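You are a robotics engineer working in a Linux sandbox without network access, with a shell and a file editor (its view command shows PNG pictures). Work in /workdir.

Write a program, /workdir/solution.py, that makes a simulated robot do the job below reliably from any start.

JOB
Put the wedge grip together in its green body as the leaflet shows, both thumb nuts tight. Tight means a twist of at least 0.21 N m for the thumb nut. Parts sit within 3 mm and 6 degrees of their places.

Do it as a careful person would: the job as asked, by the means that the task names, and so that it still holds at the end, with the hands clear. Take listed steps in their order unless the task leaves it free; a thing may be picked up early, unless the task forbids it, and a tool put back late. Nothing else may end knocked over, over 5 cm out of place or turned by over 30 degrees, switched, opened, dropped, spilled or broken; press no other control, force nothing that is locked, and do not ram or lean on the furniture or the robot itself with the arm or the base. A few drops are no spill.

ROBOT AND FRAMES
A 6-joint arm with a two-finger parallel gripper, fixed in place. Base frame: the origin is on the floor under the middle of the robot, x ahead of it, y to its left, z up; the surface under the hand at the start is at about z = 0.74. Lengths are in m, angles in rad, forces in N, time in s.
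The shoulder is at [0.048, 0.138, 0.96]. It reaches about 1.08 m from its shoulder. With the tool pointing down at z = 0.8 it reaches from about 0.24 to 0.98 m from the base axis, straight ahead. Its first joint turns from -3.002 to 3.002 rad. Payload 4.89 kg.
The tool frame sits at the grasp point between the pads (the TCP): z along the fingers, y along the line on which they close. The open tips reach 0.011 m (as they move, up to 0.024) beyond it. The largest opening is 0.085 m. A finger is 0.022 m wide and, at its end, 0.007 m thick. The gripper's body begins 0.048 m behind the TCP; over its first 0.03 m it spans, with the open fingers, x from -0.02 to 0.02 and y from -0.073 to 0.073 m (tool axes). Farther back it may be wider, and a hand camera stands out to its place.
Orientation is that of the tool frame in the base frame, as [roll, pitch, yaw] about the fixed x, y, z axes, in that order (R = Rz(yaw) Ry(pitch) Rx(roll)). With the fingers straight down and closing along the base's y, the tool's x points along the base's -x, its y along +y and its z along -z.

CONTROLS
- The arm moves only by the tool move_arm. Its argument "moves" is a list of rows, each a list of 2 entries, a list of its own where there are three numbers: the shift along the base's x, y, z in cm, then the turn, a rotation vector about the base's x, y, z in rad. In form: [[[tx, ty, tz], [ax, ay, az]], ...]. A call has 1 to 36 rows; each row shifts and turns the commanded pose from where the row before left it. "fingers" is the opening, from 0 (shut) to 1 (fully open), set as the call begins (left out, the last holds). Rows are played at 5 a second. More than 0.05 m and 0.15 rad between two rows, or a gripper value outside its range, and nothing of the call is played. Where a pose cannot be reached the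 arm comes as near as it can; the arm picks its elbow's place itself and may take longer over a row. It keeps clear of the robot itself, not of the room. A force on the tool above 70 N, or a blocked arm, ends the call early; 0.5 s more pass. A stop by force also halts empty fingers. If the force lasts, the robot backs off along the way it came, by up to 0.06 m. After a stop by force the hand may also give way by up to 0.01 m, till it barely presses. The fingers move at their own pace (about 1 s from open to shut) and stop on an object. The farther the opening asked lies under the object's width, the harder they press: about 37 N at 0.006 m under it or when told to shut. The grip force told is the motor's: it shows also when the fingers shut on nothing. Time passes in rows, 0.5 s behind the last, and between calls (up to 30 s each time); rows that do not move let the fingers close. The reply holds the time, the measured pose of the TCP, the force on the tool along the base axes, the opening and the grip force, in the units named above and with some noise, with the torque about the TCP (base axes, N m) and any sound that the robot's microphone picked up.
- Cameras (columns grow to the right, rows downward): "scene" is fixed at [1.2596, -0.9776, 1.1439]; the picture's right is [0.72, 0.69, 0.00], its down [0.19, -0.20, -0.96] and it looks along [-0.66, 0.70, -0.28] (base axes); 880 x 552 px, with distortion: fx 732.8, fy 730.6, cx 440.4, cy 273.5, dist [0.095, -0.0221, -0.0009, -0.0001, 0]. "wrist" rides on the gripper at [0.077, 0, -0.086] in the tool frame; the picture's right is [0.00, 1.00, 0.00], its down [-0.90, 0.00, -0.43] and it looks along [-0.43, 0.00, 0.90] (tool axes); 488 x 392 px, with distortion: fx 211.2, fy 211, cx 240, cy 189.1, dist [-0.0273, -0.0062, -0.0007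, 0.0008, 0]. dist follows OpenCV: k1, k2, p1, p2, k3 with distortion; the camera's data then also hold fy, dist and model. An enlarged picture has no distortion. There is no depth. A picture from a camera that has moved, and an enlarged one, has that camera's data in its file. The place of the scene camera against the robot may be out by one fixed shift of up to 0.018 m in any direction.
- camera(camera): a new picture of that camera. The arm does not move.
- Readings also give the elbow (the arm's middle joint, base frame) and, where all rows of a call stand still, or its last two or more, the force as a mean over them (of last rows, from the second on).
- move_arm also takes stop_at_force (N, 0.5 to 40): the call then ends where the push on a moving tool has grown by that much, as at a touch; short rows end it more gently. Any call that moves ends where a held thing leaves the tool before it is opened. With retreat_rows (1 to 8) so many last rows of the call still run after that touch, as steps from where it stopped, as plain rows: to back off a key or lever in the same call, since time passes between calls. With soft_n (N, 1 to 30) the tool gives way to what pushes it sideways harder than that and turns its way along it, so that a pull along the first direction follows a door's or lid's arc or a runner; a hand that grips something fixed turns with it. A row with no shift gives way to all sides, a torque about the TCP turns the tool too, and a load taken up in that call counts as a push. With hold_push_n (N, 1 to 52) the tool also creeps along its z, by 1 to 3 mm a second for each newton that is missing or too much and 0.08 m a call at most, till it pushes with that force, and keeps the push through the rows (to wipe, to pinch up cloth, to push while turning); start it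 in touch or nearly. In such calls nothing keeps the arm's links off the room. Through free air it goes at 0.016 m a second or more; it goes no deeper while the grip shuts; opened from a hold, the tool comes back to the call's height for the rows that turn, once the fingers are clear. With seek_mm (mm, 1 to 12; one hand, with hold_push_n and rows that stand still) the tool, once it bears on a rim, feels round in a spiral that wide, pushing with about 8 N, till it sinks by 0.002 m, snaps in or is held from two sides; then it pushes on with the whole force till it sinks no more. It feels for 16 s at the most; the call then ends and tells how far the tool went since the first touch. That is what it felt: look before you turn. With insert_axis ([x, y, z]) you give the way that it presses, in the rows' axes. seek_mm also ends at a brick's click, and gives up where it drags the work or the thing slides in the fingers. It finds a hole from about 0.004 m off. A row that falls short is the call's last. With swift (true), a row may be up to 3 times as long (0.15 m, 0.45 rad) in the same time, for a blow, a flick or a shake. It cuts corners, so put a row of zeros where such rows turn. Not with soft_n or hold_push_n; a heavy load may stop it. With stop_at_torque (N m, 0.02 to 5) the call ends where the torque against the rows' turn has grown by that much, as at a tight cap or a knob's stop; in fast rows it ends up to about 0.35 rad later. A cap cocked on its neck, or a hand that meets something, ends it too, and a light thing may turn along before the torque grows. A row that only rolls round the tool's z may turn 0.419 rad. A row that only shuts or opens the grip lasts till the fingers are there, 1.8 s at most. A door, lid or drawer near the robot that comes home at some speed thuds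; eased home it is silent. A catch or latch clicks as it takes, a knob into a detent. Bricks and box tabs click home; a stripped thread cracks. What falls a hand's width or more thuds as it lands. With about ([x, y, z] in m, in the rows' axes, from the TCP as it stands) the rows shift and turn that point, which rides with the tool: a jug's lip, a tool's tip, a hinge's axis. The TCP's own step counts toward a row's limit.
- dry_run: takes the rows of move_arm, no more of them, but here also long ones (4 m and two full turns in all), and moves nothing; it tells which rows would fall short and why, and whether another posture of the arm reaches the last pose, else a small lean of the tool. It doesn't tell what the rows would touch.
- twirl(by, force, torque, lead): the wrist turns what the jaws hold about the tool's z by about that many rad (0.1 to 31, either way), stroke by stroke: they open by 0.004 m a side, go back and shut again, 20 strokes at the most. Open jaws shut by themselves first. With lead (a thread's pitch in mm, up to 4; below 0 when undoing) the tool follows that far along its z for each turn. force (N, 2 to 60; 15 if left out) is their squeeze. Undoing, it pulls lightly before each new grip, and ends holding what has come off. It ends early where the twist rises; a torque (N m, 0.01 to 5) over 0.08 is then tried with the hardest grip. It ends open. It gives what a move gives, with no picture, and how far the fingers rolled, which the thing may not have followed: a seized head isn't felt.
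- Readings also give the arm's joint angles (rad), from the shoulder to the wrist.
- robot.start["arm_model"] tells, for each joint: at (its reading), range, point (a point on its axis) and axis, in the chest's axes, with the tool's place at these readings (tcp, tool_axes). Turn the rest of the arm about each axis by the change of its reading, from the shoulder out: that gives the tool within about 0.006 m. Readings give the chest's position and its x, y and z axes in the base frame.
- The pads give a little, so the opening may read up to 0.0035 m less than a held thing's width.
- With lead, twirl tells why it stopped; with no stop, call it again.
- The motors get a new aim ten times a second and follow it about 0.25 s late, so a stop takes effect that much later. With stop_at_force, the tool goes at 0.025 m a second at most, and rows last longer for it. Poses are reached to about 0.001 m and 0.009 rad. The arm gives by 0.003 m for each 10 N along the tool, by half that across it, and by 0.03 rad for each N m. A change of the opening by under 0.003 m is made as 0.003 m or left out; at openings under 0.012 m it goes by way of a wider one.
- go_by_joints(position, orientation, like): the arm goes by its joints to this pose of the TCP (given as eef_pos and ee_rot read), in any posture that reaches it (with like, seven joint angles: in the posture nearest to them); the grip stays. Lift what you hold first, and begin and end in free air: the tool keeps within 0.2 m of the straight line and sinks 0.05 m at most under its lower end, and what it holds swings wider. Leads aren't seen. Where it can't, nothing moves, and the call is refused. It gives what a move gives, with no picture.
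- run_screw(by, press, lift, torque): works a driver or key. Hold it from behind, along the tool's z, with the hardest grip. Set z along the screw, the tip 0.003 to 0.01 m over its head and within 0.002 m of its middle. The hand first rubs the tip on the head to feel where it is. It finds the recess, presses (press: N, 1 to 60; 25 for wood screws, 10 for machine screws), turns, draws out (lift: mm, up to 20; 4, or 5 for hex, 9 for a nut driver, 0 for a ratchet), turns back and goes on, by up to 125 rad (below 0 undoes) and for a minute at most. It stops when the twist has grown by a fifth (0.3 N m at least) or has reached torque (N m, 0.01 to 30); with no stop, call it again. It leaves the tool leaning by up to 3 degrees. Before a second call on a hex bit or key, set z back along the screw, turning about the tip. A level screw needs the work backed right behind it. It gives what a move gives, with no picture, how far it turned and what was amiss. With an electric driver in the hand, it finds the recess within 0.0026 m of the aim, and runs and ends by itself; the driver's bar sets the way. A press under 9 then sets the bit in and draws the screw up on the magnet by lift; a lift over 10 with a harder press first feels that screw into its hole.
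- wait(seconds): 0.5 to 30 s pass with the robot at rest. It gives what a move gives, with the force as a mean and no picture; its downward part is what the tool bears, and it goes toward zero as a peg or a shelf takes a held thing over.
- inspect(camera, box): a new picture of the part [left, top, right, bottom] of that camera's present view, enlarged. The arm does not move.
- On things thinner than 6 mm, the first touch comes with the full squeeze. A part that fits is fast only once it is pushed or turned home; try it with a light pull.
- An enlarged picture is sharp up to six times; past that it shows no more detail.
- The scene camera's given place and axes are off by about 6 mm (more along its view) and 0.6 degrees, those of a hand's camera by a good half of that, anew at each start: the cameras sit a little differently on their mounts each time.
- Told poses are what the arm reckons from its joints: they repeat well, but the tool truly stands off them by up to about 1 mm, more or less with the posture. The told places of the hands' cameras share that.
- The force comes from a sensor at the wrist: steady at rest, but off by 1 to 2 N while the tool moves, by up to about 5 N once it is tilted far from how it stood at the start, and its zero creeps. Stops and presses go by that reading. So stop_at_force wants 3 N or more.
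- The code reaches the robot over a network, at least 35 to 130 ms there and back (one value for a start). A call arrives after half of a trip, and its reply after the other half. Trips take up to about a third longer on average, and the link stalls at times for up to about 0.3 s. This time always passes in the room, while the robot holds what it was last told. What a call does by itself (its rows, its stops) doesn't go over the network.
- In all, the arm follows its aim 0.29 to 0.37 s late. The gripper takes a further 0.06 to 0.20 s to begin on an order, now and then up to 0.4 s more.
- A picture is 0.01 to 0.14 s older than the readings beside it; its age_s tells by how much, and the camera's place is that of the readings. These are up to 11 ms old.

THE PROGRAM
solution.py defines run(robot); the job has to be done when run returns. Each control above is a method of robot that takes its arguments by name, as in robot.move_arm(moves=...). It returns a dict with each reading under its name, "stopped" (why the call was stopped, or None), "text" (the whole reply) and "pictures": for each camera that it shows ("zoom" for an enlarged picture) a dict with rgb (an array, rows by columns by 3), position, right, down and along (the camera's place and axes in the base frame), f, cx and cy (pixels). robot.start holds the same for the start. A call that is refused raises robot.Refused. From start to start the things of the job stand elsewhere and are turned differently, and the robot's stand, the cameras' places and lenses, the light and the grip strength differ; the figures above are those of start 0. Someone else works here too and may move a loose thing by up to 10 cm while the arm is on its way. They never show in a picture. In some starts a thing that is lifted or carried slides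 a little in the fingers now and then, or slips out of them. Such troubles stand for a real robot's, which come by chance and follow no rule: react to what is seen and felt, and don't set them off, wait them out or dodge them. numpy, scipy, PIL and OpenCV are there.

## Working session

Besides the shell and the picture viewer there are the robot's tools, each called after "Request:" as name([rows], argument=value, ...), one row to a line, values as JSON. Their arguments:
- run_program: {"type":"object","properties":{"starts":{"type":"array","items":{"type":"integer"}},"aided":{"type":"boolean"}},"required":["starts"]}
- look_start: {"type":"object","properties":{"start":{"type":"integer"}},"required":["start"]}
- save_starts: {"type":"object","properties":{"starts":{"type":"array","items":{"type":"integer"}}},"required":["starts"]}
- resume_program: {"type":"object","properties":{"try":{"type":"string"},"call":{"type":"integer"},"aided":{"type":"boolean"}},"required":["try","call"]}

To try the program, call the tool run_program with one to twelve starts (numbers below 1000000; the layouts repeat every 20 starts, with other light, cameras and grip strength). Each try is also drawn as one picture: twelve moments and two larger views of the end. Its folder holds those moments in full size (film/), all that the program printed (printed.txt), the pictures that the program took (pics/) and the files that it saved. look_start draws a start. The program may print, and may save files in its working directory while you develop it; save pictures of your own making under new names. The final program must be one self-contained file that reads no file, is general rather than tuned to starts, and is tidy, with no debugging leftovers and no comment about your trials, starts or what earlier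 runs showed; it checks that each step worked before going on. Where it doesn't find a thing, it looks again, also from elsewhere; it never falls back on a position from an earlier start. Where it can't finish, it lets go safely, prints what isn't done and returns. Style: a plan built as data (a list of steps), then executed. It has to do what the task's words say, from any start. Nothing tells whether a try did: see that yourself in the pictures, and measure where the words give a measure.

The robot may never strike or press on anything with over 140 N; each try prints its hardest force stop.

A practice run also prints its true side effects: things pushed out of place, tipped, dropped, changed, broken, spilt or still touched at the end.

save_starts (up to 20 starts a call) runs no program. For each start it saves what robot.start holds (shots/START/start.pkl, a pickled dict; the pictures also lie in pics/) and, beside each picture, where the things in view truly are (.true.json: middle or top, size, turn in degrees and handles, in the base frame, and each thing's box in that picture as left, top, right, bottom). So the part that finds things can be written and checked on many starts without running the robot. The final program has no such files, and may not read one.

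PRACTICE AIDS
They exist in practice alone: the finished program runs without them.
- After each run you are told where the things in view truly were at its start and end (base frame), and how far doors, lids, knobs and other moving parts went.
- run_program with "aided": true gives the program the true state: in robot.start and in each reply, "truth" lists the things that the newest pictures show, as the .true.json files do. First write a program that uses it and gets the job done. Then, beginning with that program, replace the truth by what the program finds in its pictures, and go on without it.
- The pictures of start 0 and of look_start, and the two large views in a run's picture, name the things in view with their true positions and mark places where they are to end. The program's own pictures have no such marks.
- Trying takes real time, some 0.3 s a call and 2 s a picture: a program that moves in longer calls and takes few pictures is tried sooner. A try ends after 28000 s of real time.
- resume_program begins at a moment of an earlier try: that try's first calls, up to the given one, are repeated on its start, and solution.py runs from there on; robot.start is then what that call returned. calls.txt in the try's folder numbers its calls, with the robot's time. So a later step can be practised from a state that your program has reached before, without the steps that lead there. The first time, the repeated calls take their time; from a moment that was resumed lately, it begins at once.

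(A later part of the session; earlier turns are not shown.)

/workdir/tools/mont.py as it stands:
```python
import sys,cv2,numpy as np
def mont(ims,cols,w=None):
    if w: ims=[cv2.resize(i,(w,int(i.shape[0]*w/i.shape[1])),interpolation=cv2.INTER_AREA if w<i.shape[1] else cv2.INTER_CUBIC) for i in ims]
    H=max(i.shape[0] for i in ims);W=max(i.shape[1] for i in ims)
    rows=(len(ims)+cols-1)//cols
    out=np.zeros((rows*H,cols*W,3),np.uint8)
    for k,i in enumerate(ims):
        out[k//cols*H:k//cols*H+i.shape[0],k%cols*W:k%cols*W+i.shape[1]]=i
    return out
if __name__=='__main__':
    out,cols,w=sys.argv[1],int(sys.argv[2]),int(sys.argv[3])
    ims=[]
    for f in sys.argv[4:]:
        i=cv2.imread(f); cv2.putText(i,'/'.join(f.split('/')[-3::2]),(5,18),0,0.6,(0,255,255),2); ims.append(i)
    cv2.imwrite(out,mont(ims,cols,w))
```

View /workdir/view/a.png

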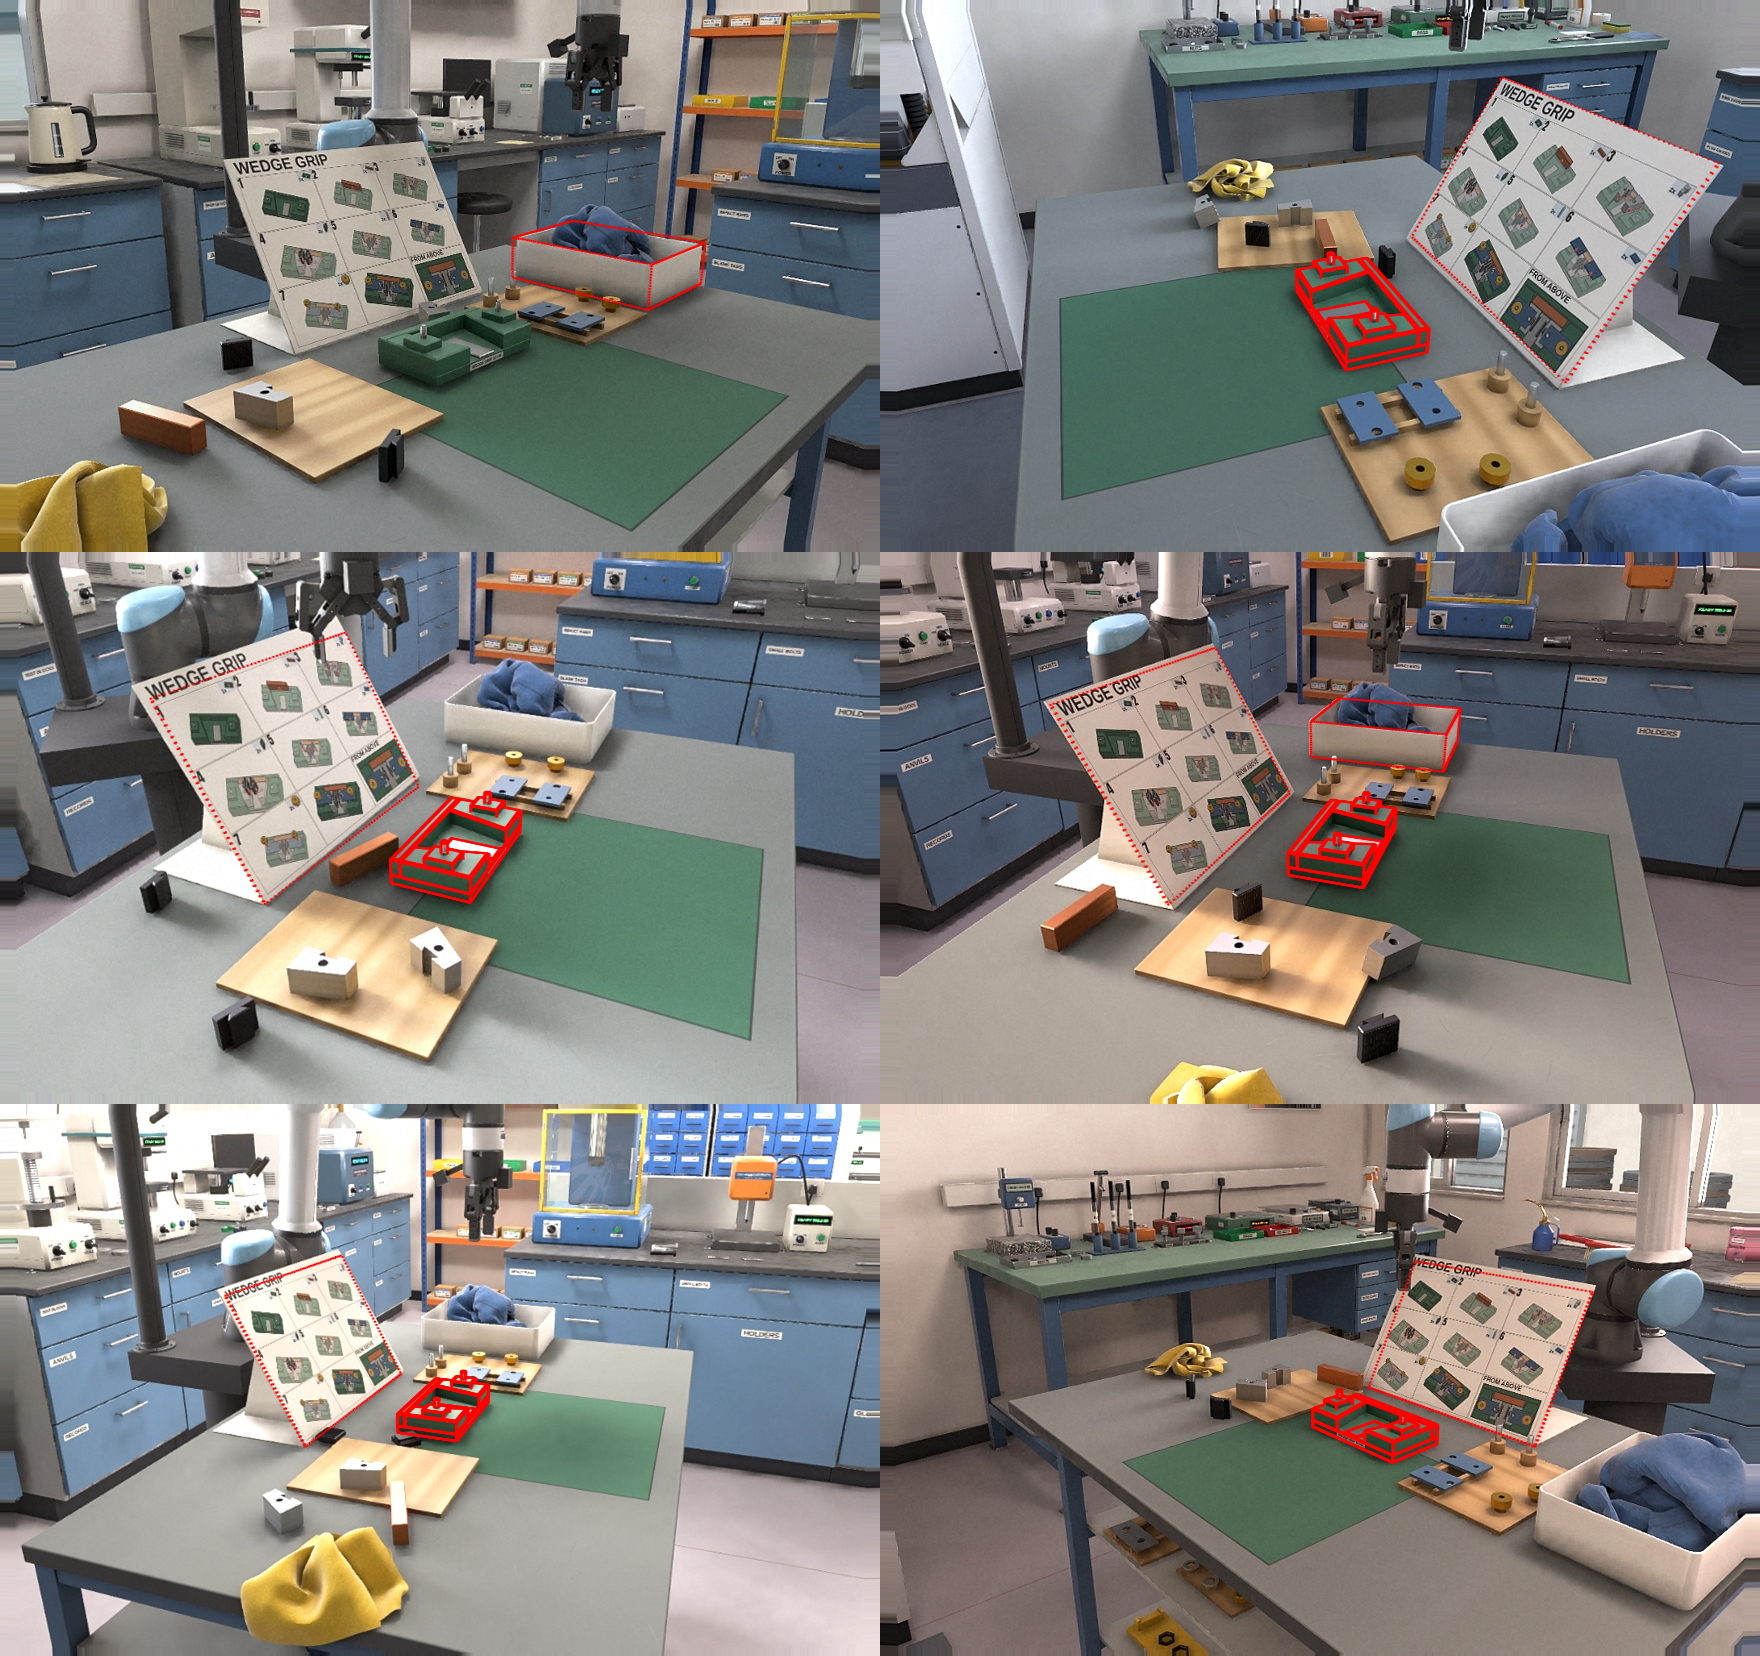

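```bash
cd /workdir; ls -la . src tools runs; cat src/10_geom.py
```

```text
.:
total 44
drwxr-xr-x  9 agent agent 4096 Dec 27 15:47 .
drwxr-xr-x 22 root  root  4096 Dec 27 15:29 ..
drwxr-xr-x  2 agent agent 4096 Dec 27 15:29 pics
drwxr-xr-x  6 agent agent 4096 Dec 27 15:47 runs
drwxr-xr-x 21 agent agent 4096 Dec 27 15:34 shots
-rw-r--r--  1 agent agent 3838 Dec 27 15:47 solution.py
drwxr-xr-x  2 agent agent 4096 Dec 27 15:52 src
drwxr-xr-x  3 agent agent 4096 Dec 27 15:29 start0
drwxr-xr-x  2 agent agent 4096 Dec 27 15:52 tools
drwxr-xr-x  2 agent agent 4096 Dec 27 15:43 view

runs:
total 24
drwxr-xr-x 6 agent agent 4096 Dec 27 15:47 .
drwxr-xr-x 9 agent agent 4096 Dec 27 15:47 ..
drwxr-xr-x 4 agent agent 4096 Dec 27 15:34 002_start0
drwxr-xr-x 4 agent agent 4096 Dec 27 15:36 003_start0
drwxr-xr-x 4 agent agent 4096 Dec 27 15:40 004_start0
drwxr-xr-x 4 agent agent 4096 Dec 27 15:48 005_start0

src:
total 32
drwxr-xr-x 2 agent agent  4096 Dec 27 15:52 .
drwxr-xr-x 9 agent agent  4096 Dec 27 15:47 ..
-rw-r--r-- 1 agent agent  7199 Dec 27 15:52 10_geom.py
-rw-r--r-- 1 agent agent  2233 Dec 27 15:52 20_models.py
-rw-r--r-- 1 agent agent 10454 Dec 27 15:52 30_vision.py

tools:
total 60
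drwxr-xr-x 2 agent agent 4096 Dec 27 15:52 .
drwxr-xr-x 9 agent agent 4096 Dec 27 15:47 ..
-rw-r--r-- 1 agent agent 1277 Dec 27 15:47 chk.py
-rw-r--r-- 1 agent agent 1972 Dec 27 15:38 explore_lib.py
-rw-r--r-- 1 agent agent  648 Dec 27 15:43 fd2.py
-rw-r--r-- 1 agent agent 2286 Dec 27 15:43 fd3.py
-rw-r--r-- 1 agent agent 3211 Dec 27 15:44 fd4.py
-rw-r--r-- 1 agent agent 4203 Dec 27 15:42 fitdim.py
-rw-r--r-- 1 agent agent 1057 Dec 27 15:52 lib.py
-rw-r--r-- 1 agent agent  735 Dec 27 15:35 mont.py
-rw-r--r-- 1 agent agent 1135 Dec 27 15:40 rectleaf.py
-rw-r--r-- 1 agent agent  472 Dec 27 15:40 showlog.py
-rw-r--r-- 1 agent agent  712 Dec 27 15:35 summ.py
-rw-r--r-- 1 agent agent  692 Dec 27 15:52 t_scene.py
import itertools

import cv2
import numpy as np
from scipy.spatial import ConvexHull
from scipy.spatial.transform import Rotation

MM = 0.001
EX, EY, EZ = np.eye(3)


# ---------------------------------------------------------------- poses

def rot(vector):
    return Rotation.from_rotvec(vector).as_matrix()


def rotvec(R):
    return Rotation.from_matrix(R).as_rotvec()


def pose(p=(0, 0, 0), R=None):
    T = np.eye(4)
    T[:3, 3] = p
    if R is not None:
        T[:3, :3] = R
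    return T


def inv(T):
    return pose(-T[:3, :3].T @ T[:3, 3], T[:3, :3].T)


def apply(T, points):
    return np.asarray(points) @ T[:3, :3].T + T[:3, 3]


def shifted(T, shift):
    return pose(T[:3, 3] + shift, T[:3, :3])


def turned(T, vector, about):
    R = rot(vector)
    return pose(about + R @ (T[:3, 3] - about), R @ T[:3, :3])


def unit(v):
    return v / np.maximum(np.linalg.norm(v, axis=-1, keepdims=True), 1e-12)


def angle_between(A, B):
    return float(np.arccos(np.clip((np.trace(A[:3, :3].T @ B[:3, :3]) - 1) / 2, -1, 1)))


def distance(A, B):
    return float(np.linalg.norm(A[:3, 3] - B[:3, 3]))


# ---------------------------------------------------------------- solids

class Hull:
    """A convex solid: its corners, and its faces as normals and offsets."""

    def __init__(self, corners, planes=None):
        self.corners = np.asarray(corners, float)
        if planes is None:
            planes = ConvexHull(self.corners).equations
            planes = planes[np.unique(planes.round(6), axis=0, return_index=True)[1]]
        self.planes = planes
        self.middle = (self.corners.min(0) + self.corners.max(0)) / 2
        self.radius = np.linalg.norm(self.corners - self.middle, axis=1).max()

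    def at(self, T):
        normals = self.planes[:, :3] @ T[:3, :3].T
        return Hull(apply(T, self.corners), np.c_[normals, self.planes[:, 3] - normals @ T[:3, 3]])

    def gap(self, points):
        """How far the points are outside (exact for a box, else a lower bound); negative inside."""
        beyond = points @ self.planes[:, :3].T + self.planes[:, 3]
        most = beyond.max(-1)
        if len(self.planes) == 6 and abs(np.abs(self.planes[:, :3] @ self.planes[:, :3].T).sum() - 12) < 1e-3:
            return np.where(most > 0, np.linalg.norm(np.maximum(beyond, 0), axis=-1), most)
        return most

    def in_way(self, middle, radius, eye):
        """Whether the solid might stand between a ball and the eye."""
        way = eye - middle
        nearest = middle + way * np.clip((self.middle - middle) @ way / (way @ way), 0, 1)
        return np.linalg.norm(self.middle - nearest) < self.radius + radius

    def hides(self, points, eye):
        """Whether the solid stands between each point and the eye."""
        start = points @ self.planes[:, :3].T + self.planes[:, 3]
        slope = self.planes[:, :3] @ eye + self.planes[:, 3] - start
        cross = -start / np.where(np.abs(slope) < 1e-12, 1e-12, slope)
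        enter = np.where(slope < -1e-12, cross, 0).max(1)
        leave = np.where(slope >= -1e-12, cross, 1).min(1)
        return np.maximum(enter, 0) < np.minimum(leave, 1)

    def edges(self):
        """Each edge as its two ends and the normals of the two faces that meet in it."""
        touch = np.abs(self.corners @ self.planes[:, :3].T + self.planes[:, 3]) < 1e-6
        shared = touch.T.astype(int) @ touch
        for i, j in zip(*np.nonzero(np.triu(shared, 1) == 2)):
            a, b = self.corners[touch[:, i] & touch[:, j]]
            yield a, b, self.planes[i, :3], self.planes[j, :3]


def rectangle(x0, x1, y0, y1):
    return np.array([(x0, y0), (x1, y0), (x1, y1), (x0, y1)], float)


def circle(x, y, r, n=32):
    a = np.arange(n) * 2 * np.pi / n
    return np.c_[x + r * np.cos(a), y + r * np.sin(a)]


def outward(outline):
    """The outward normal of each side of an outline."""
    side = np.roll(outline, -1, 0) - outline
    area = np.sum(outline[:, 0] * side[:, 1] - outline[:, 1] * side[:, 0])
    return unit(np.c_[side[:, 1], -side[:, 0]]) * np.sign(area)


def prism(outline, z0, z1, top=0.0, foot=0.0):
    """An upright convex prism, in mm, with a chamfer round its top and its foot."""
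    outline = np.asarray(outline, float)
    n = outward(outline)
    before = np.roll(n, 1, 0)
    mitre = (n + before) / (1 + np.sum(n * before, 1, keepdims=True))
    rings = {(z0, foot), (z0 + foot, 0), (z1 - top, 0), (z1, top)}
    return Hull(np.vstack([np.c_[outline - c * mitre, np.full(len(outline), z)] for z, c in sorted(rings)]) * MM)


def box(x0, x1, y0, y1, z0, z1, top=0.0, foot=0.0):
    return prism(rectangle(x0, x1, y0, y1), z0, z1, top, foot)


def outline_edges(outline, z0, z1, hole=False):
    """The edges of an upright prism of any outline, or the rims of a hole; in mm."""
    outline = np.asarray(outline, float)
    n = np.c_[outward(outline), np.zeros(len(outline))] * (-1 if hole else 1)
    for i, (a, b) in enumerate(zip(outline, np.roll(outline, -1, 0))):
        for z, face in ((z0, -EZ), (z1, EZ)):
            yield np.r_[a, z] * MM, np.r_[b, z] * MM, face, face if hole else n[i]
        if not hole:
            yield np.r_[a, z0] * MM, np.r_[a, z1] * MM, n[i - 1], n[i]


class Shape:
    """A rigid thing: convex pieces, and points along the edges that a camera may see."""

    def __init__(self, hulls, edges=None, holes=(), step=1.2 * MM):
        self.hulls = hulls
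        self.corners = np.vstack([h.corners for h in hulls])
        self.middle = (self.corners.min(0) + self.corners.max(0)) / 2
        self.radius = np.linalg.norm(self.corners - self.middle, axis=1).max()
        edges = [e for h in hulls for e in h.edges()] if edges is None else list(edges)
        rows = []
        for a, b, n1, n2 in edges + list(holes):
            count = max(1, int(np.linalg.norm(b - a) / step))
            for share in (np.arange(count) + 0.5) / count:
                rows.append(np.r_[a + share * (b - a), unit(b - a), n1, n2])
        rows = np.random.default_rng(0).permutation(rows)
        lifted = rows[:, :3] + 0.1 * MM * unit(rows[:, 6:9] + rows[:, 9:12])
        open_air = np.min([h.gap(lifted) for h in hulls], 0) > 0.01 * MM
        rows, self.lifted = rows[open_air], lifted[open_air]
        self.points, self.tangents, self.n1, self.n2 = (rows[:, i:i + 3] for i in (0, 3, 6, 9))
        bend = np.sum(self.n1 * self.n2, 1)
        self.smooth = (bend > 0.8) & (bend < 0.99999)

    def at(self, T):
        return [h.at(T) for h in self.hulls]

    def visible(self, T, eye, screens=(), most=None):
        """The edge points that an eye sees, and which of them lie on the outline."""
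        local = apply(inv(T), eye)
        ray = unit(local - self.points)
        a, b = np.sum(ray * self.n1, 1), np.sum(ray * self.n2, 1)
        rim = a * b < 0
        index = np.nonzero((np.maximum(a, b) > 0.0) & (rim | ~self.smooth))[0][:most]
        for hull in self.hulls:
            index = index[~hull.hides(self.lifted[index], local)]
        for hull in screens:
            if hull.in_way(apply(T, self.middle), self.radius, eye):
                index = index[~hull.hides(apply(T, self.lifted[index]), eye)]
        return index, rim[index]
```

```bash
cd /workdir; cat src/20_models.py src/30_vision.py; cat tools/lib.py tools/explore_lib.py tools/t_scene.py
```

```text
# ---------------------------------------------------------------- the things of the job, in mm
# The body's frame: on the table under its middle, x along it, y toward its back wall, z up.

FLOOR, SLIDE, WALL, BOSS, STUD = 16, 20, 40, 51, 69
AXIS_Y, PIN_X, STUD_X = -10.55, 32, 78


def body_shape():
    hulls = [box(-100, 100, -55.5, 55.5, 2, FLOOR, 1, 1),
             box(-100, 100, 41.5, 55.5, FLOOR, WALL, 2),
             box(-15.6, 15.6, -55.5, 19.1, FLOOR, SLIDE, 1.2)]
    for side in np.array([(1, 1), (-1, 1)]):
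        hulls += [prism(side * [(34.9, -55.5), (100, -55.5), (100, 41.5), (59.8, 41.5)], FLOOR, WALL, 2),
                  prism(side * rectangle(64, 96, AXIS_Y - 20, AXIS_Y + 20), WALL, BOSS, 1),
                  prism(side * circle(STUD_X, AXIS_Y, 4, 16), BOSS, STUD, 1)]
    return Shape(hulls)


def carrier_shape():
    rim = [(-15.9, -30), (6.4, -30), (21.5, 30), (-15.9, 30), (-15.9, 8.2), (-9.5, 11.9), (-9.5, -11.9), (-15.9, -8.2)]
    pieces = [[(-9.5, -30), rim[1], rim[2], (-9.5, 30)],
              [rim[3], rim[4], rim[5], (-9.5, 30)],
              [rim[6], rim[7], rim[0], (-9.5, -30)]]
    return Shape([prism(piece, -17, 17) for piece in pieces], outline_edges(rim, -17, 17),
                 outline_edges(circle(0, 0, 5.4), -17, 17, hole=True), step=0.8 * MM)


def jaw_shape():
    tongue = [(-2, -6.3), (6.4, -11.45), (6.4, 11.45), (-2, 6.3)]
    return Shape([box(-9.2, 0, -20, 20, -19.5, 19.5, 1, 1), prism(tongue, -19.5, 19.5, 1.2, 1.2)], step=0.8 * MM)


def plate_shape():
    holes = [edge for x, r in ((0, 6), (STUD_X - PIN_X, 4.65))
             for edge in outline_edges(circle(x, 0, r), -2.5, 2.5, hole=True)]
    return Shape([box(-8, 62, -22, 22, -2.5, 2.5)], holes=holes, step=0.8 * MM)


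def nut_shape():
    return Shape([prism(circle(0, 0, 15, 12), -1.5, 10.5), prism(circle(0, 0, 9, 12), -10.5, -1.5)],
                 holes=outline_edges(circle(0, 0, 4.3), -10.5, 10.5, hole=True), step=0.6 * MM)


def leaflet_shape():
    lean = pose((0, -0.094, 0.001), rot(-np.radians(28) * EX))
    return Shape([box(-210, 210, -3, 0, 0, 297).at(lean)], step=8 * MM)


BODY = body_shape()
LEAFLET = leaflet_shape()
TUB = Shape([box(-105, 105, -145, 145, 0, 80)], step=5 * MM)


# ---------------------------------------------------------------- pictures

BINS = 8


class View:
    """One picture without distortion, its camera's place, and the hand that stands in it."""

    def __init__(self, picture, mount, hand=()):
        self.rgb, self.f = picture["rgb"], float(picture["f"])
        self.centre = np.array([picture["cx"], picture["cy"]], float)
        if "dist" in picture:
            straight = np.array([[self.f, 0, picture["cx"]], [0, self.f, picture["cy"]], [0, 0, 1]])
            lens = straight.copy()
            lens[1, 1] = picture["fy"]
            maps = cv2.initUndistortRectifyMap(lens, np.array(picture["dist"], float), None, straight,
                                               self.rgb.shape[1::-1], cv2.CV_32FC1)
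            self.rgb = cv2.remap(self.rgb, *maps, cv2.INTER_CUBIC, borderMode=cv2.BORDER_REPLICATE)
        u, _, vt = np.linalg.svd(np.c_[picture["right"], picture["down"], picture["along"]])
        self.told = pose(picture["position"], u @ vt)
        self.mount, self.hand = mount, list(hand)
        self.size = np.array(self.rgb.shape[1::-1])
        self.tone = cv2.GaussianBlur(16 * np.sqrt(self.rgb.astype(np.float32) + 8), (0, 0), 0.7)
        self.maps = {}

    @property
    def T(self):
        return self.told @ self.mount

    @property
    def eye(self):
        return self.T[:3, 3]

    def local(self, points):
        return apply(inv(self.T), points)

    def project(self, points):
        q = self.local(points)
        return q[..., :2] / np.maximum(q[..., 2:], 0.01) * self.f + self.centre

    def on_level(self, pixels, z):
        """Where the rays through these pixels meet the height z."""
        q = (np.asarray(pixels, float) - self.centre) / self.f
        ray = np.concatenate([q, np.ones_like(q[..., :1])], -1) @ self.T[:3, :3].T
        return self.eye + ray * (z - self.eye[2]) / np.minimum(ray[..., 2:], -0.02)

    def scale(self, point):
        """Pixels to the metre at that point."""
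        return self.f / max(self.local(point)[2], 0.01)

    def inside(self, pixels, border=1):
        return np.all((pixels >= border) & (pixels < self.size - 1 - border), -1)

    def cover(self, hulls, grow=0):
        """The pixels that these solids cover."""
        mask = np.zeros(self.rgb.shape[:2], np.uint8)
        for hull in hulls:
            front = hull.corners[self.local(hull.corners)[:, 2] > 0.02]
            if len(front) > 2:
                cv2.fillConvexPoly(mask, cv2.convexHull(self.project(front).round().astype(np.int32)), 1)
        return cv2.dilate(mask, np.ones((2 * grow + 1,) * 2, np.uint8)) > 0

    def response(self, reach):
        """For each direction, how strong an edge runs within so many pixels."""
        reach = int(np.clip(round(reach), 1, 24))
        if reach not in self.maps:
            tone = cv2.GaussianBlur(self.tone, (0, 0), 0.6)
            gx, gy = (cv2.Sobel(tone, cv2.CV_32F, *d, scale=1 / 8) for d in ((1, 0), (0, 1)))
            xx, xy, yy = (cv2.GaussianBlur(np.sum(a, 2), (0, 0), 0.8) for a in (gx * gx, gx * gy, gy * gy))
            sharp = np.hypot(xx - yy, 2 * xy)
            strength, direction = sharp / (sharp + 16), np.arctan2(2 * xy, xx - yy)
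            disc = cv2.getStructuringElement(cv2.MORPH_ELLIPSE, (2 * reach + 1,) * 2)
            maps = np.array([cv2.blur(cv2.dilate(strength * np.maximum(np.cos(direction - 2 * np.pi * b / BINS), 0) ** 2, disc),
                                      (reach // 2 * 2 + 1,) * 2) for b in range(BINS)], np.float32)
            self.maps[reach] = maps - 0.5 * np.roll(maps, BINS // 2, 0)
        return self.maps[reach]

    def trace(self, shape, T, screens=(), most=None):
        """The visible edge points of a shape: in the room, in the picture, and their normals there."""
        index, rim = shape.visible(T, self.eye, self.hand + list(screens), most)
        points = apply(T, shape.points[index])
        pixels = self.project(points)
        along = unit(self.project(points + 1e-4 * shape.tangents[index] @ T[:3, :3].T) - pixels)
        return points, pixels, np.c_[-along[:, 1], along[:, 0]], rim

    def nearest_edges(self, pixels, normals, spread):
        """Along each normal, the offset to the likeliest edge, and its strength."""
        steps = np.arange(-np.ceil(2 * spread + 2), np.ceil(2 * spread + 2) + 0.1, 0.5)
        along = np.c_[normals[:, 1], -normals[:, 0]]
        line = pixels[:, None] + steps[:, None] * normals[:, None]
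        profile = sum(cv2.remap(self.tone, (line + k * along[:, None]).astype(np.float32), None, cv2.INTER_CUBIC,
                                borderMode=cv2.BORDER_REPLICATE) for k in (-1.5, 0, 1.5)) / 3
        slope = np.linalg.norm(profile[:, 2:] - profile[:, :-2], axis=2)
        before, here, after, steps = slope[:, :-2], slope[:, 1:-1], slope[:, 2:], steps[2:-2]
        merit = (here >= after) * (here > before) * np.sqrt(np.maximum(here - 2, 0)) * np.exp(-0.5 * (steps / spread) ** 2)
        best = np.arange(len(pixels)), merit.argmax(1)
        bend = np.minimum(before[best] - 2 * here[best] + after[best], -1e-6)
        offset = steps[best[1]] + np.clip(0.25 * (before[best] - after[best]) / bend, -0.5, 0.5)
        return offset, np.clip((here[best] - 2) / 6, 0, 1) * (merit[best] > 0)


def sweep(shape, views, poses, shifts, slack, screens=()):
    """How well edges bear out each pose at each shift, give or take the slack: a table of scores."""
    scores = []
    for T in poses:
        total, count = np.zeros(len(shifts)), np.zeros(len(shifts))
        for view in views:
            points, _, normals, _ = view.trace(shape, T, screens, most=200)
            bins = np.round(np.arctan2(normals[:, 1], normals[:, 0]) * BINS / np.pi).astype(int) % BINS
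            q = view.local(points).astype(np.float32) + (shifts @ view.T[:3, :3]).astype(np.float32)[:, None]
            zoom = view.f / np.maximum(q[..., 2], 0.01)
            u, v = ((q[..., k] * zoom + (view.centre[k] + 0.5)).astype(int) for k in (0, 1))
            seen = (u > 0) & (v > 0) & (u < view.size[0]) & (v < view.size[1])
            response = view.response(slack * view.scale(apply(T, shape.middle)))
            total += np.sum(response[bins, v * seen, u * seen] * seen, 1)
            count += seen.sum(1)
        scores.append(total / (count + 25))
    return np.array(scores)


def grid(radius, step):
    line = np.arange(-int(radius / step), int(radius / step) + 1) * step
    points = np.array([(x, y, 0) for x in line for y in line])
    return points[np.linalg.norm(points, axis=1) <= radius]


def best_guesses(shape, views, poses, shifts, slack, count, screens=()):
    """The best scoring poses of a sweep that differ from each other."""
    scores = sweep(shape, views, poses, shifts, slack, screens)
    guesses = []
    for i in np.argsort(-scores.max(1)):
        T = shifted(poses[i], shifts[scores[i].argmax()])
        if all(angle_between(T, other) > 0.2 or distance(T, other) > 4 * slack for other in guesses):
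            guesses.append(T)
        if len(guesses) == count:
            break
    return guesses


def fit(shape, views, T, spreads, give, screens=(), mount=None):
    """Pulls a shape's edges onto those in the views.

    spreads: how far to look for an edge, round by round; give: how freely the pose may shift and
    turn along the base's axes. With a mount, the camera's mount is corrected along with the pose.
    """
    start = T
    stiffness = 1 / np.square(np.r_[give, [4 * MM] * 3, [0.01] * 3])
    for spread in spreads:
        middle = apply(T, shape.middle)
        rows, misses, weights, widths = [], [], [], []
        for view in views:
            points, pixels, normals, _ = view.trace(shape, T, screens, most=2500)
            keep = view.inside(pixels, 3)
            if keep.sum() < 5:
                continue
            points, pixels, normals = points[keep], pixels[keep], normals[keep]
            width = max(spread * view.scale(middle), 1.0)
            offset, strength = view.nearest_edges(pixels, normals, width)
            q = view.local(points)
            pull = np.c_[normals, -np.sum(normals * q[:, :2], 1) / q[:, 2]] * view.f / q[:, 2:]
            push = pull @ view.T[:3, :3].T
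            rows.append(np.c_[push, np.cross(points - middle, push), -pull, -np.cross(q, pull)])
            misses.append(offset)
            weights.append(strength)
            widths.append(np.full(len(offset), width))
        if not rows:
            break
        n = 6 if mount is None else 12
        J, miss, weight, width = np.vstack(rows)[:, :n], *map(np.concatenate, (misses, weights, widths))
        strayed = np.r_[middle - apply(start, shape.middle), rotvec(T[:3, :3] @ start[:3, :3].T)]
        if mount is not None:
            strayed = np.r_[strayed, mount[:3, 3], rotvec(mount[:3, :3])]
        step = np.zeros(n)
        for softness in (1.5, 1.0, 0.7, 0.5, 0.4, 0.4):
            w = weight / (1 + ((miss - J @ step) / (softness * width)) ** 2) ** 2 / (4 * width ** 2)
            step = np.linalg.solve((J * w[:, None]).T @ J + np.diag(stiffness[:n]),
                                   J.T @ (w * miss) - stiffness[:n] * strayed)
        T = shifted(turned(T, step[3:6], middle), step[:3])
        if mount is not None:
            mount[:] = mount @ pose(step[6:9], rot(step[9:]))
    return T


def support(shape, views, T, screens=(), slack=0.25 * MM):
    """The share of a shape's visible edges that the views bear out, its outline counting most."""
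    hits, count = 0.0, 0.0
    for view in views:
        points, pixels, normals, rim = view.trace(shape, T, screens, most=1500)
        keep = view.inside(pixels, 3)
        if keep.any():
            width = max(slack * view.scale(points.mean(0)), 0.8)
            offset, strength = view.nearest_edges(pixels[keep], normals[keep], width)
            weight = np.where(rim[keep], 1.0, 0.4)
            hits += np.sum(weight * np.minimum(2 * strength, 1) / (1 + (offset / width) ** 4))
            count += weight.sum()
    return hits / (count + 15)


def narrowing(start, end=0.25 * MM):
    """Search spreads that shrink from start to end."""
    return list(np.geomspace(start, end, 2 + int(2.2 * np.log(start / end)))) + [end]


def level(shift, turn, lift=1 * MM):
    """The give of a thing that stands flat."""
    return [shift, shift, lift, 0.002, 0.002, turn]


def loose(shift, turn):
    return [shift] * 3 + [turn] * 3
import os; os.environ['OMP_NUM_THREADS']='1'; os.environ['OPENBLAS_NUM_THREADS']='1'
import glob,pickle,sys,json,time
for _f in sorted(glob.glob('/workdir/src/[0-9]*.py')): exec(compile(open(_f).read(),_f,'exec'))
cv2.setNumThreads(1)
sys.path.insert(0,'/workdir/tools')
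from mont import mont
np.set_printoptions(suppress=True,linewidth=200,precision=4)
def draw(v,items,k=1,screens=(),label=None):
    im=cv2.resize(v.rgb[...,::-1],None,fx=k,fy=k,interpolation=cv2.INTER_CUBIC)
    for S,T in items:
        for u in v.trace(S,T,screens)[1]:
            if np.abs(u).max()<5000: cv2.circle(im,tuple(np.int32(((u+.5)*k-.5)*16)),9,(0,0,255),-1,cv2.LINE_AA,4)
    if label: cv2.putText(im,str(label),(5,18),0,0.55,(0,255,255),2)
    return im
def truth(s):
    T={}
    for c in ('scene','wrist'):
        for t in json.load(open(f'/workdir/shots/{s}/pics/000_{c}.true.json'))['things']:
            T[(t['name'],tuple(t['centre']))]=t
    return list(T.values())
def yaw(T): return np.degrees(np.arctan2(T[1,0],T[0,0]))
STARTS=[s for s in range(20) if s!=5]
import pickle, time, numpy as np
from scipy.spatial.transform import Rotation as Ro
CAMP=np.array([0.077,0,-0.086]); CAMA=np.array([-0.4315,0,0.9022])
def down(yaw):
    return Ro.from_euler('xyz',[np.pi,0,yaw]).as_matrix()
def rv(v): return Ro.from_rotvec(v).as_matrix()
class A:
    def __init__(s,robot):
        s.r=robot; s.last=robot.start; s.log=[]
        s.p=np.array(s.last['eef_pos']); s.R=Ro.from_euler('xyz',s.last['ee_rot']).as_matrix()
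    def go(s,p,R,**k):
        p=np.array(p,float); d=p-s.p; w=Ro.from_matrix(R@s.R.T).as_rotvec()
        n=int(max(1,np.ceil(np.linalg.norm(d)/0.045),np.ceil(np.linalg.norm(w)/0.14)))
        s.last=s.r.move_arm(moves=[[list(d/n*100),list(w/n)]]*n,**k)
        s.p,s.R=p,R
        e=np.array(s.last['eef_pos'])-p
        if np.linalg.norm(e)>0.004:
            print('SHORT',p,e,s.last['stopped']); s.p=np.array(s.last['eef_pos']); s.R=Ro.from_euler('xyz',s.last['ee_rot']).as_matrix()
    def view(s,P,dist,yaw,lean):
        """camera at dist from P, ray leaning by lean (rad) from vertical, camera on the tool's +x side"""
        R=down(yaw); 
        d=R@np.array([-np.sin(lean),0,np.cos(lean)])
        s.go(np.array(P)-d*dist-R@CAMP,R)
    def zoom(s,items,tag):
        wt=s.r.wait(seconds=0.5)
        c=s.r.camera(camera='wrist'); pic=c['pictures']['wrist']
        s.log.append(dict(tag=tag+'_full',pic=pic,pos=wt['eef_pos'],rot=wt['ee_rot'],q=wt['joint angles']))
        for P,half in items:
            v=np.array(P)-pic['position']; z=v@pic['along']
            u=pic['cx']+pic['f']*(v@pic['right'])/z; w=pic['cy']+pic['f']*(v@pic['down'])/z
            h=max(33,half*pic['f']/z)
            box=[int(u-h*1.245),int(w-h),int(u+h*1.245),int(w+h)]
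            box=[max(0,box[0]),max(0,box[1]),min(488,box[2]),min(392,box[3])]
            r=s.r.inspect(camera='wrist',box=box)
            s.log.append(dict(tag=tag,pic=r['pictures']['zoom'],box=box,pos=wt['eef_pos'],rot=wt['ee_rot'],q=wt['joint angles']))
exec(open('tools/lib.py').read())
ims=[]
for s in (0,3,4,6,8,12):
    d=pickle.load(open(f'shots/{s}/start.pkl','rb')); v=View(d['pictures']['scene'],np.eye(4))
    tr={t['name']:t for t in truth(s)}
    items=[]
    for n,S in (('grip body',BODY),('wedge grip leaflet',LEAFLET),('laundry tub',TUB)):
        if n not in tr: continue
        T0=pose([*tr[n]['centre'][:2],0.74],rot(EZ*np.radians(tr[n]['yaw'])))
        g=best_guesses(S,[v],[T0],grid(.05,.004),.003,1)[0]
        T=fit(S,[v],g,narrowing(.006,.001),level(.02,.05,.01)); items.append((S,T))
        print(s,n,T[:3,3]-T0[:3,3],yaw(T)-yaw(T0),support(S,[v],T))
    ims.append(draw(v,items))
cv2.imwrite('view/a.png',mont(ims,2))
```

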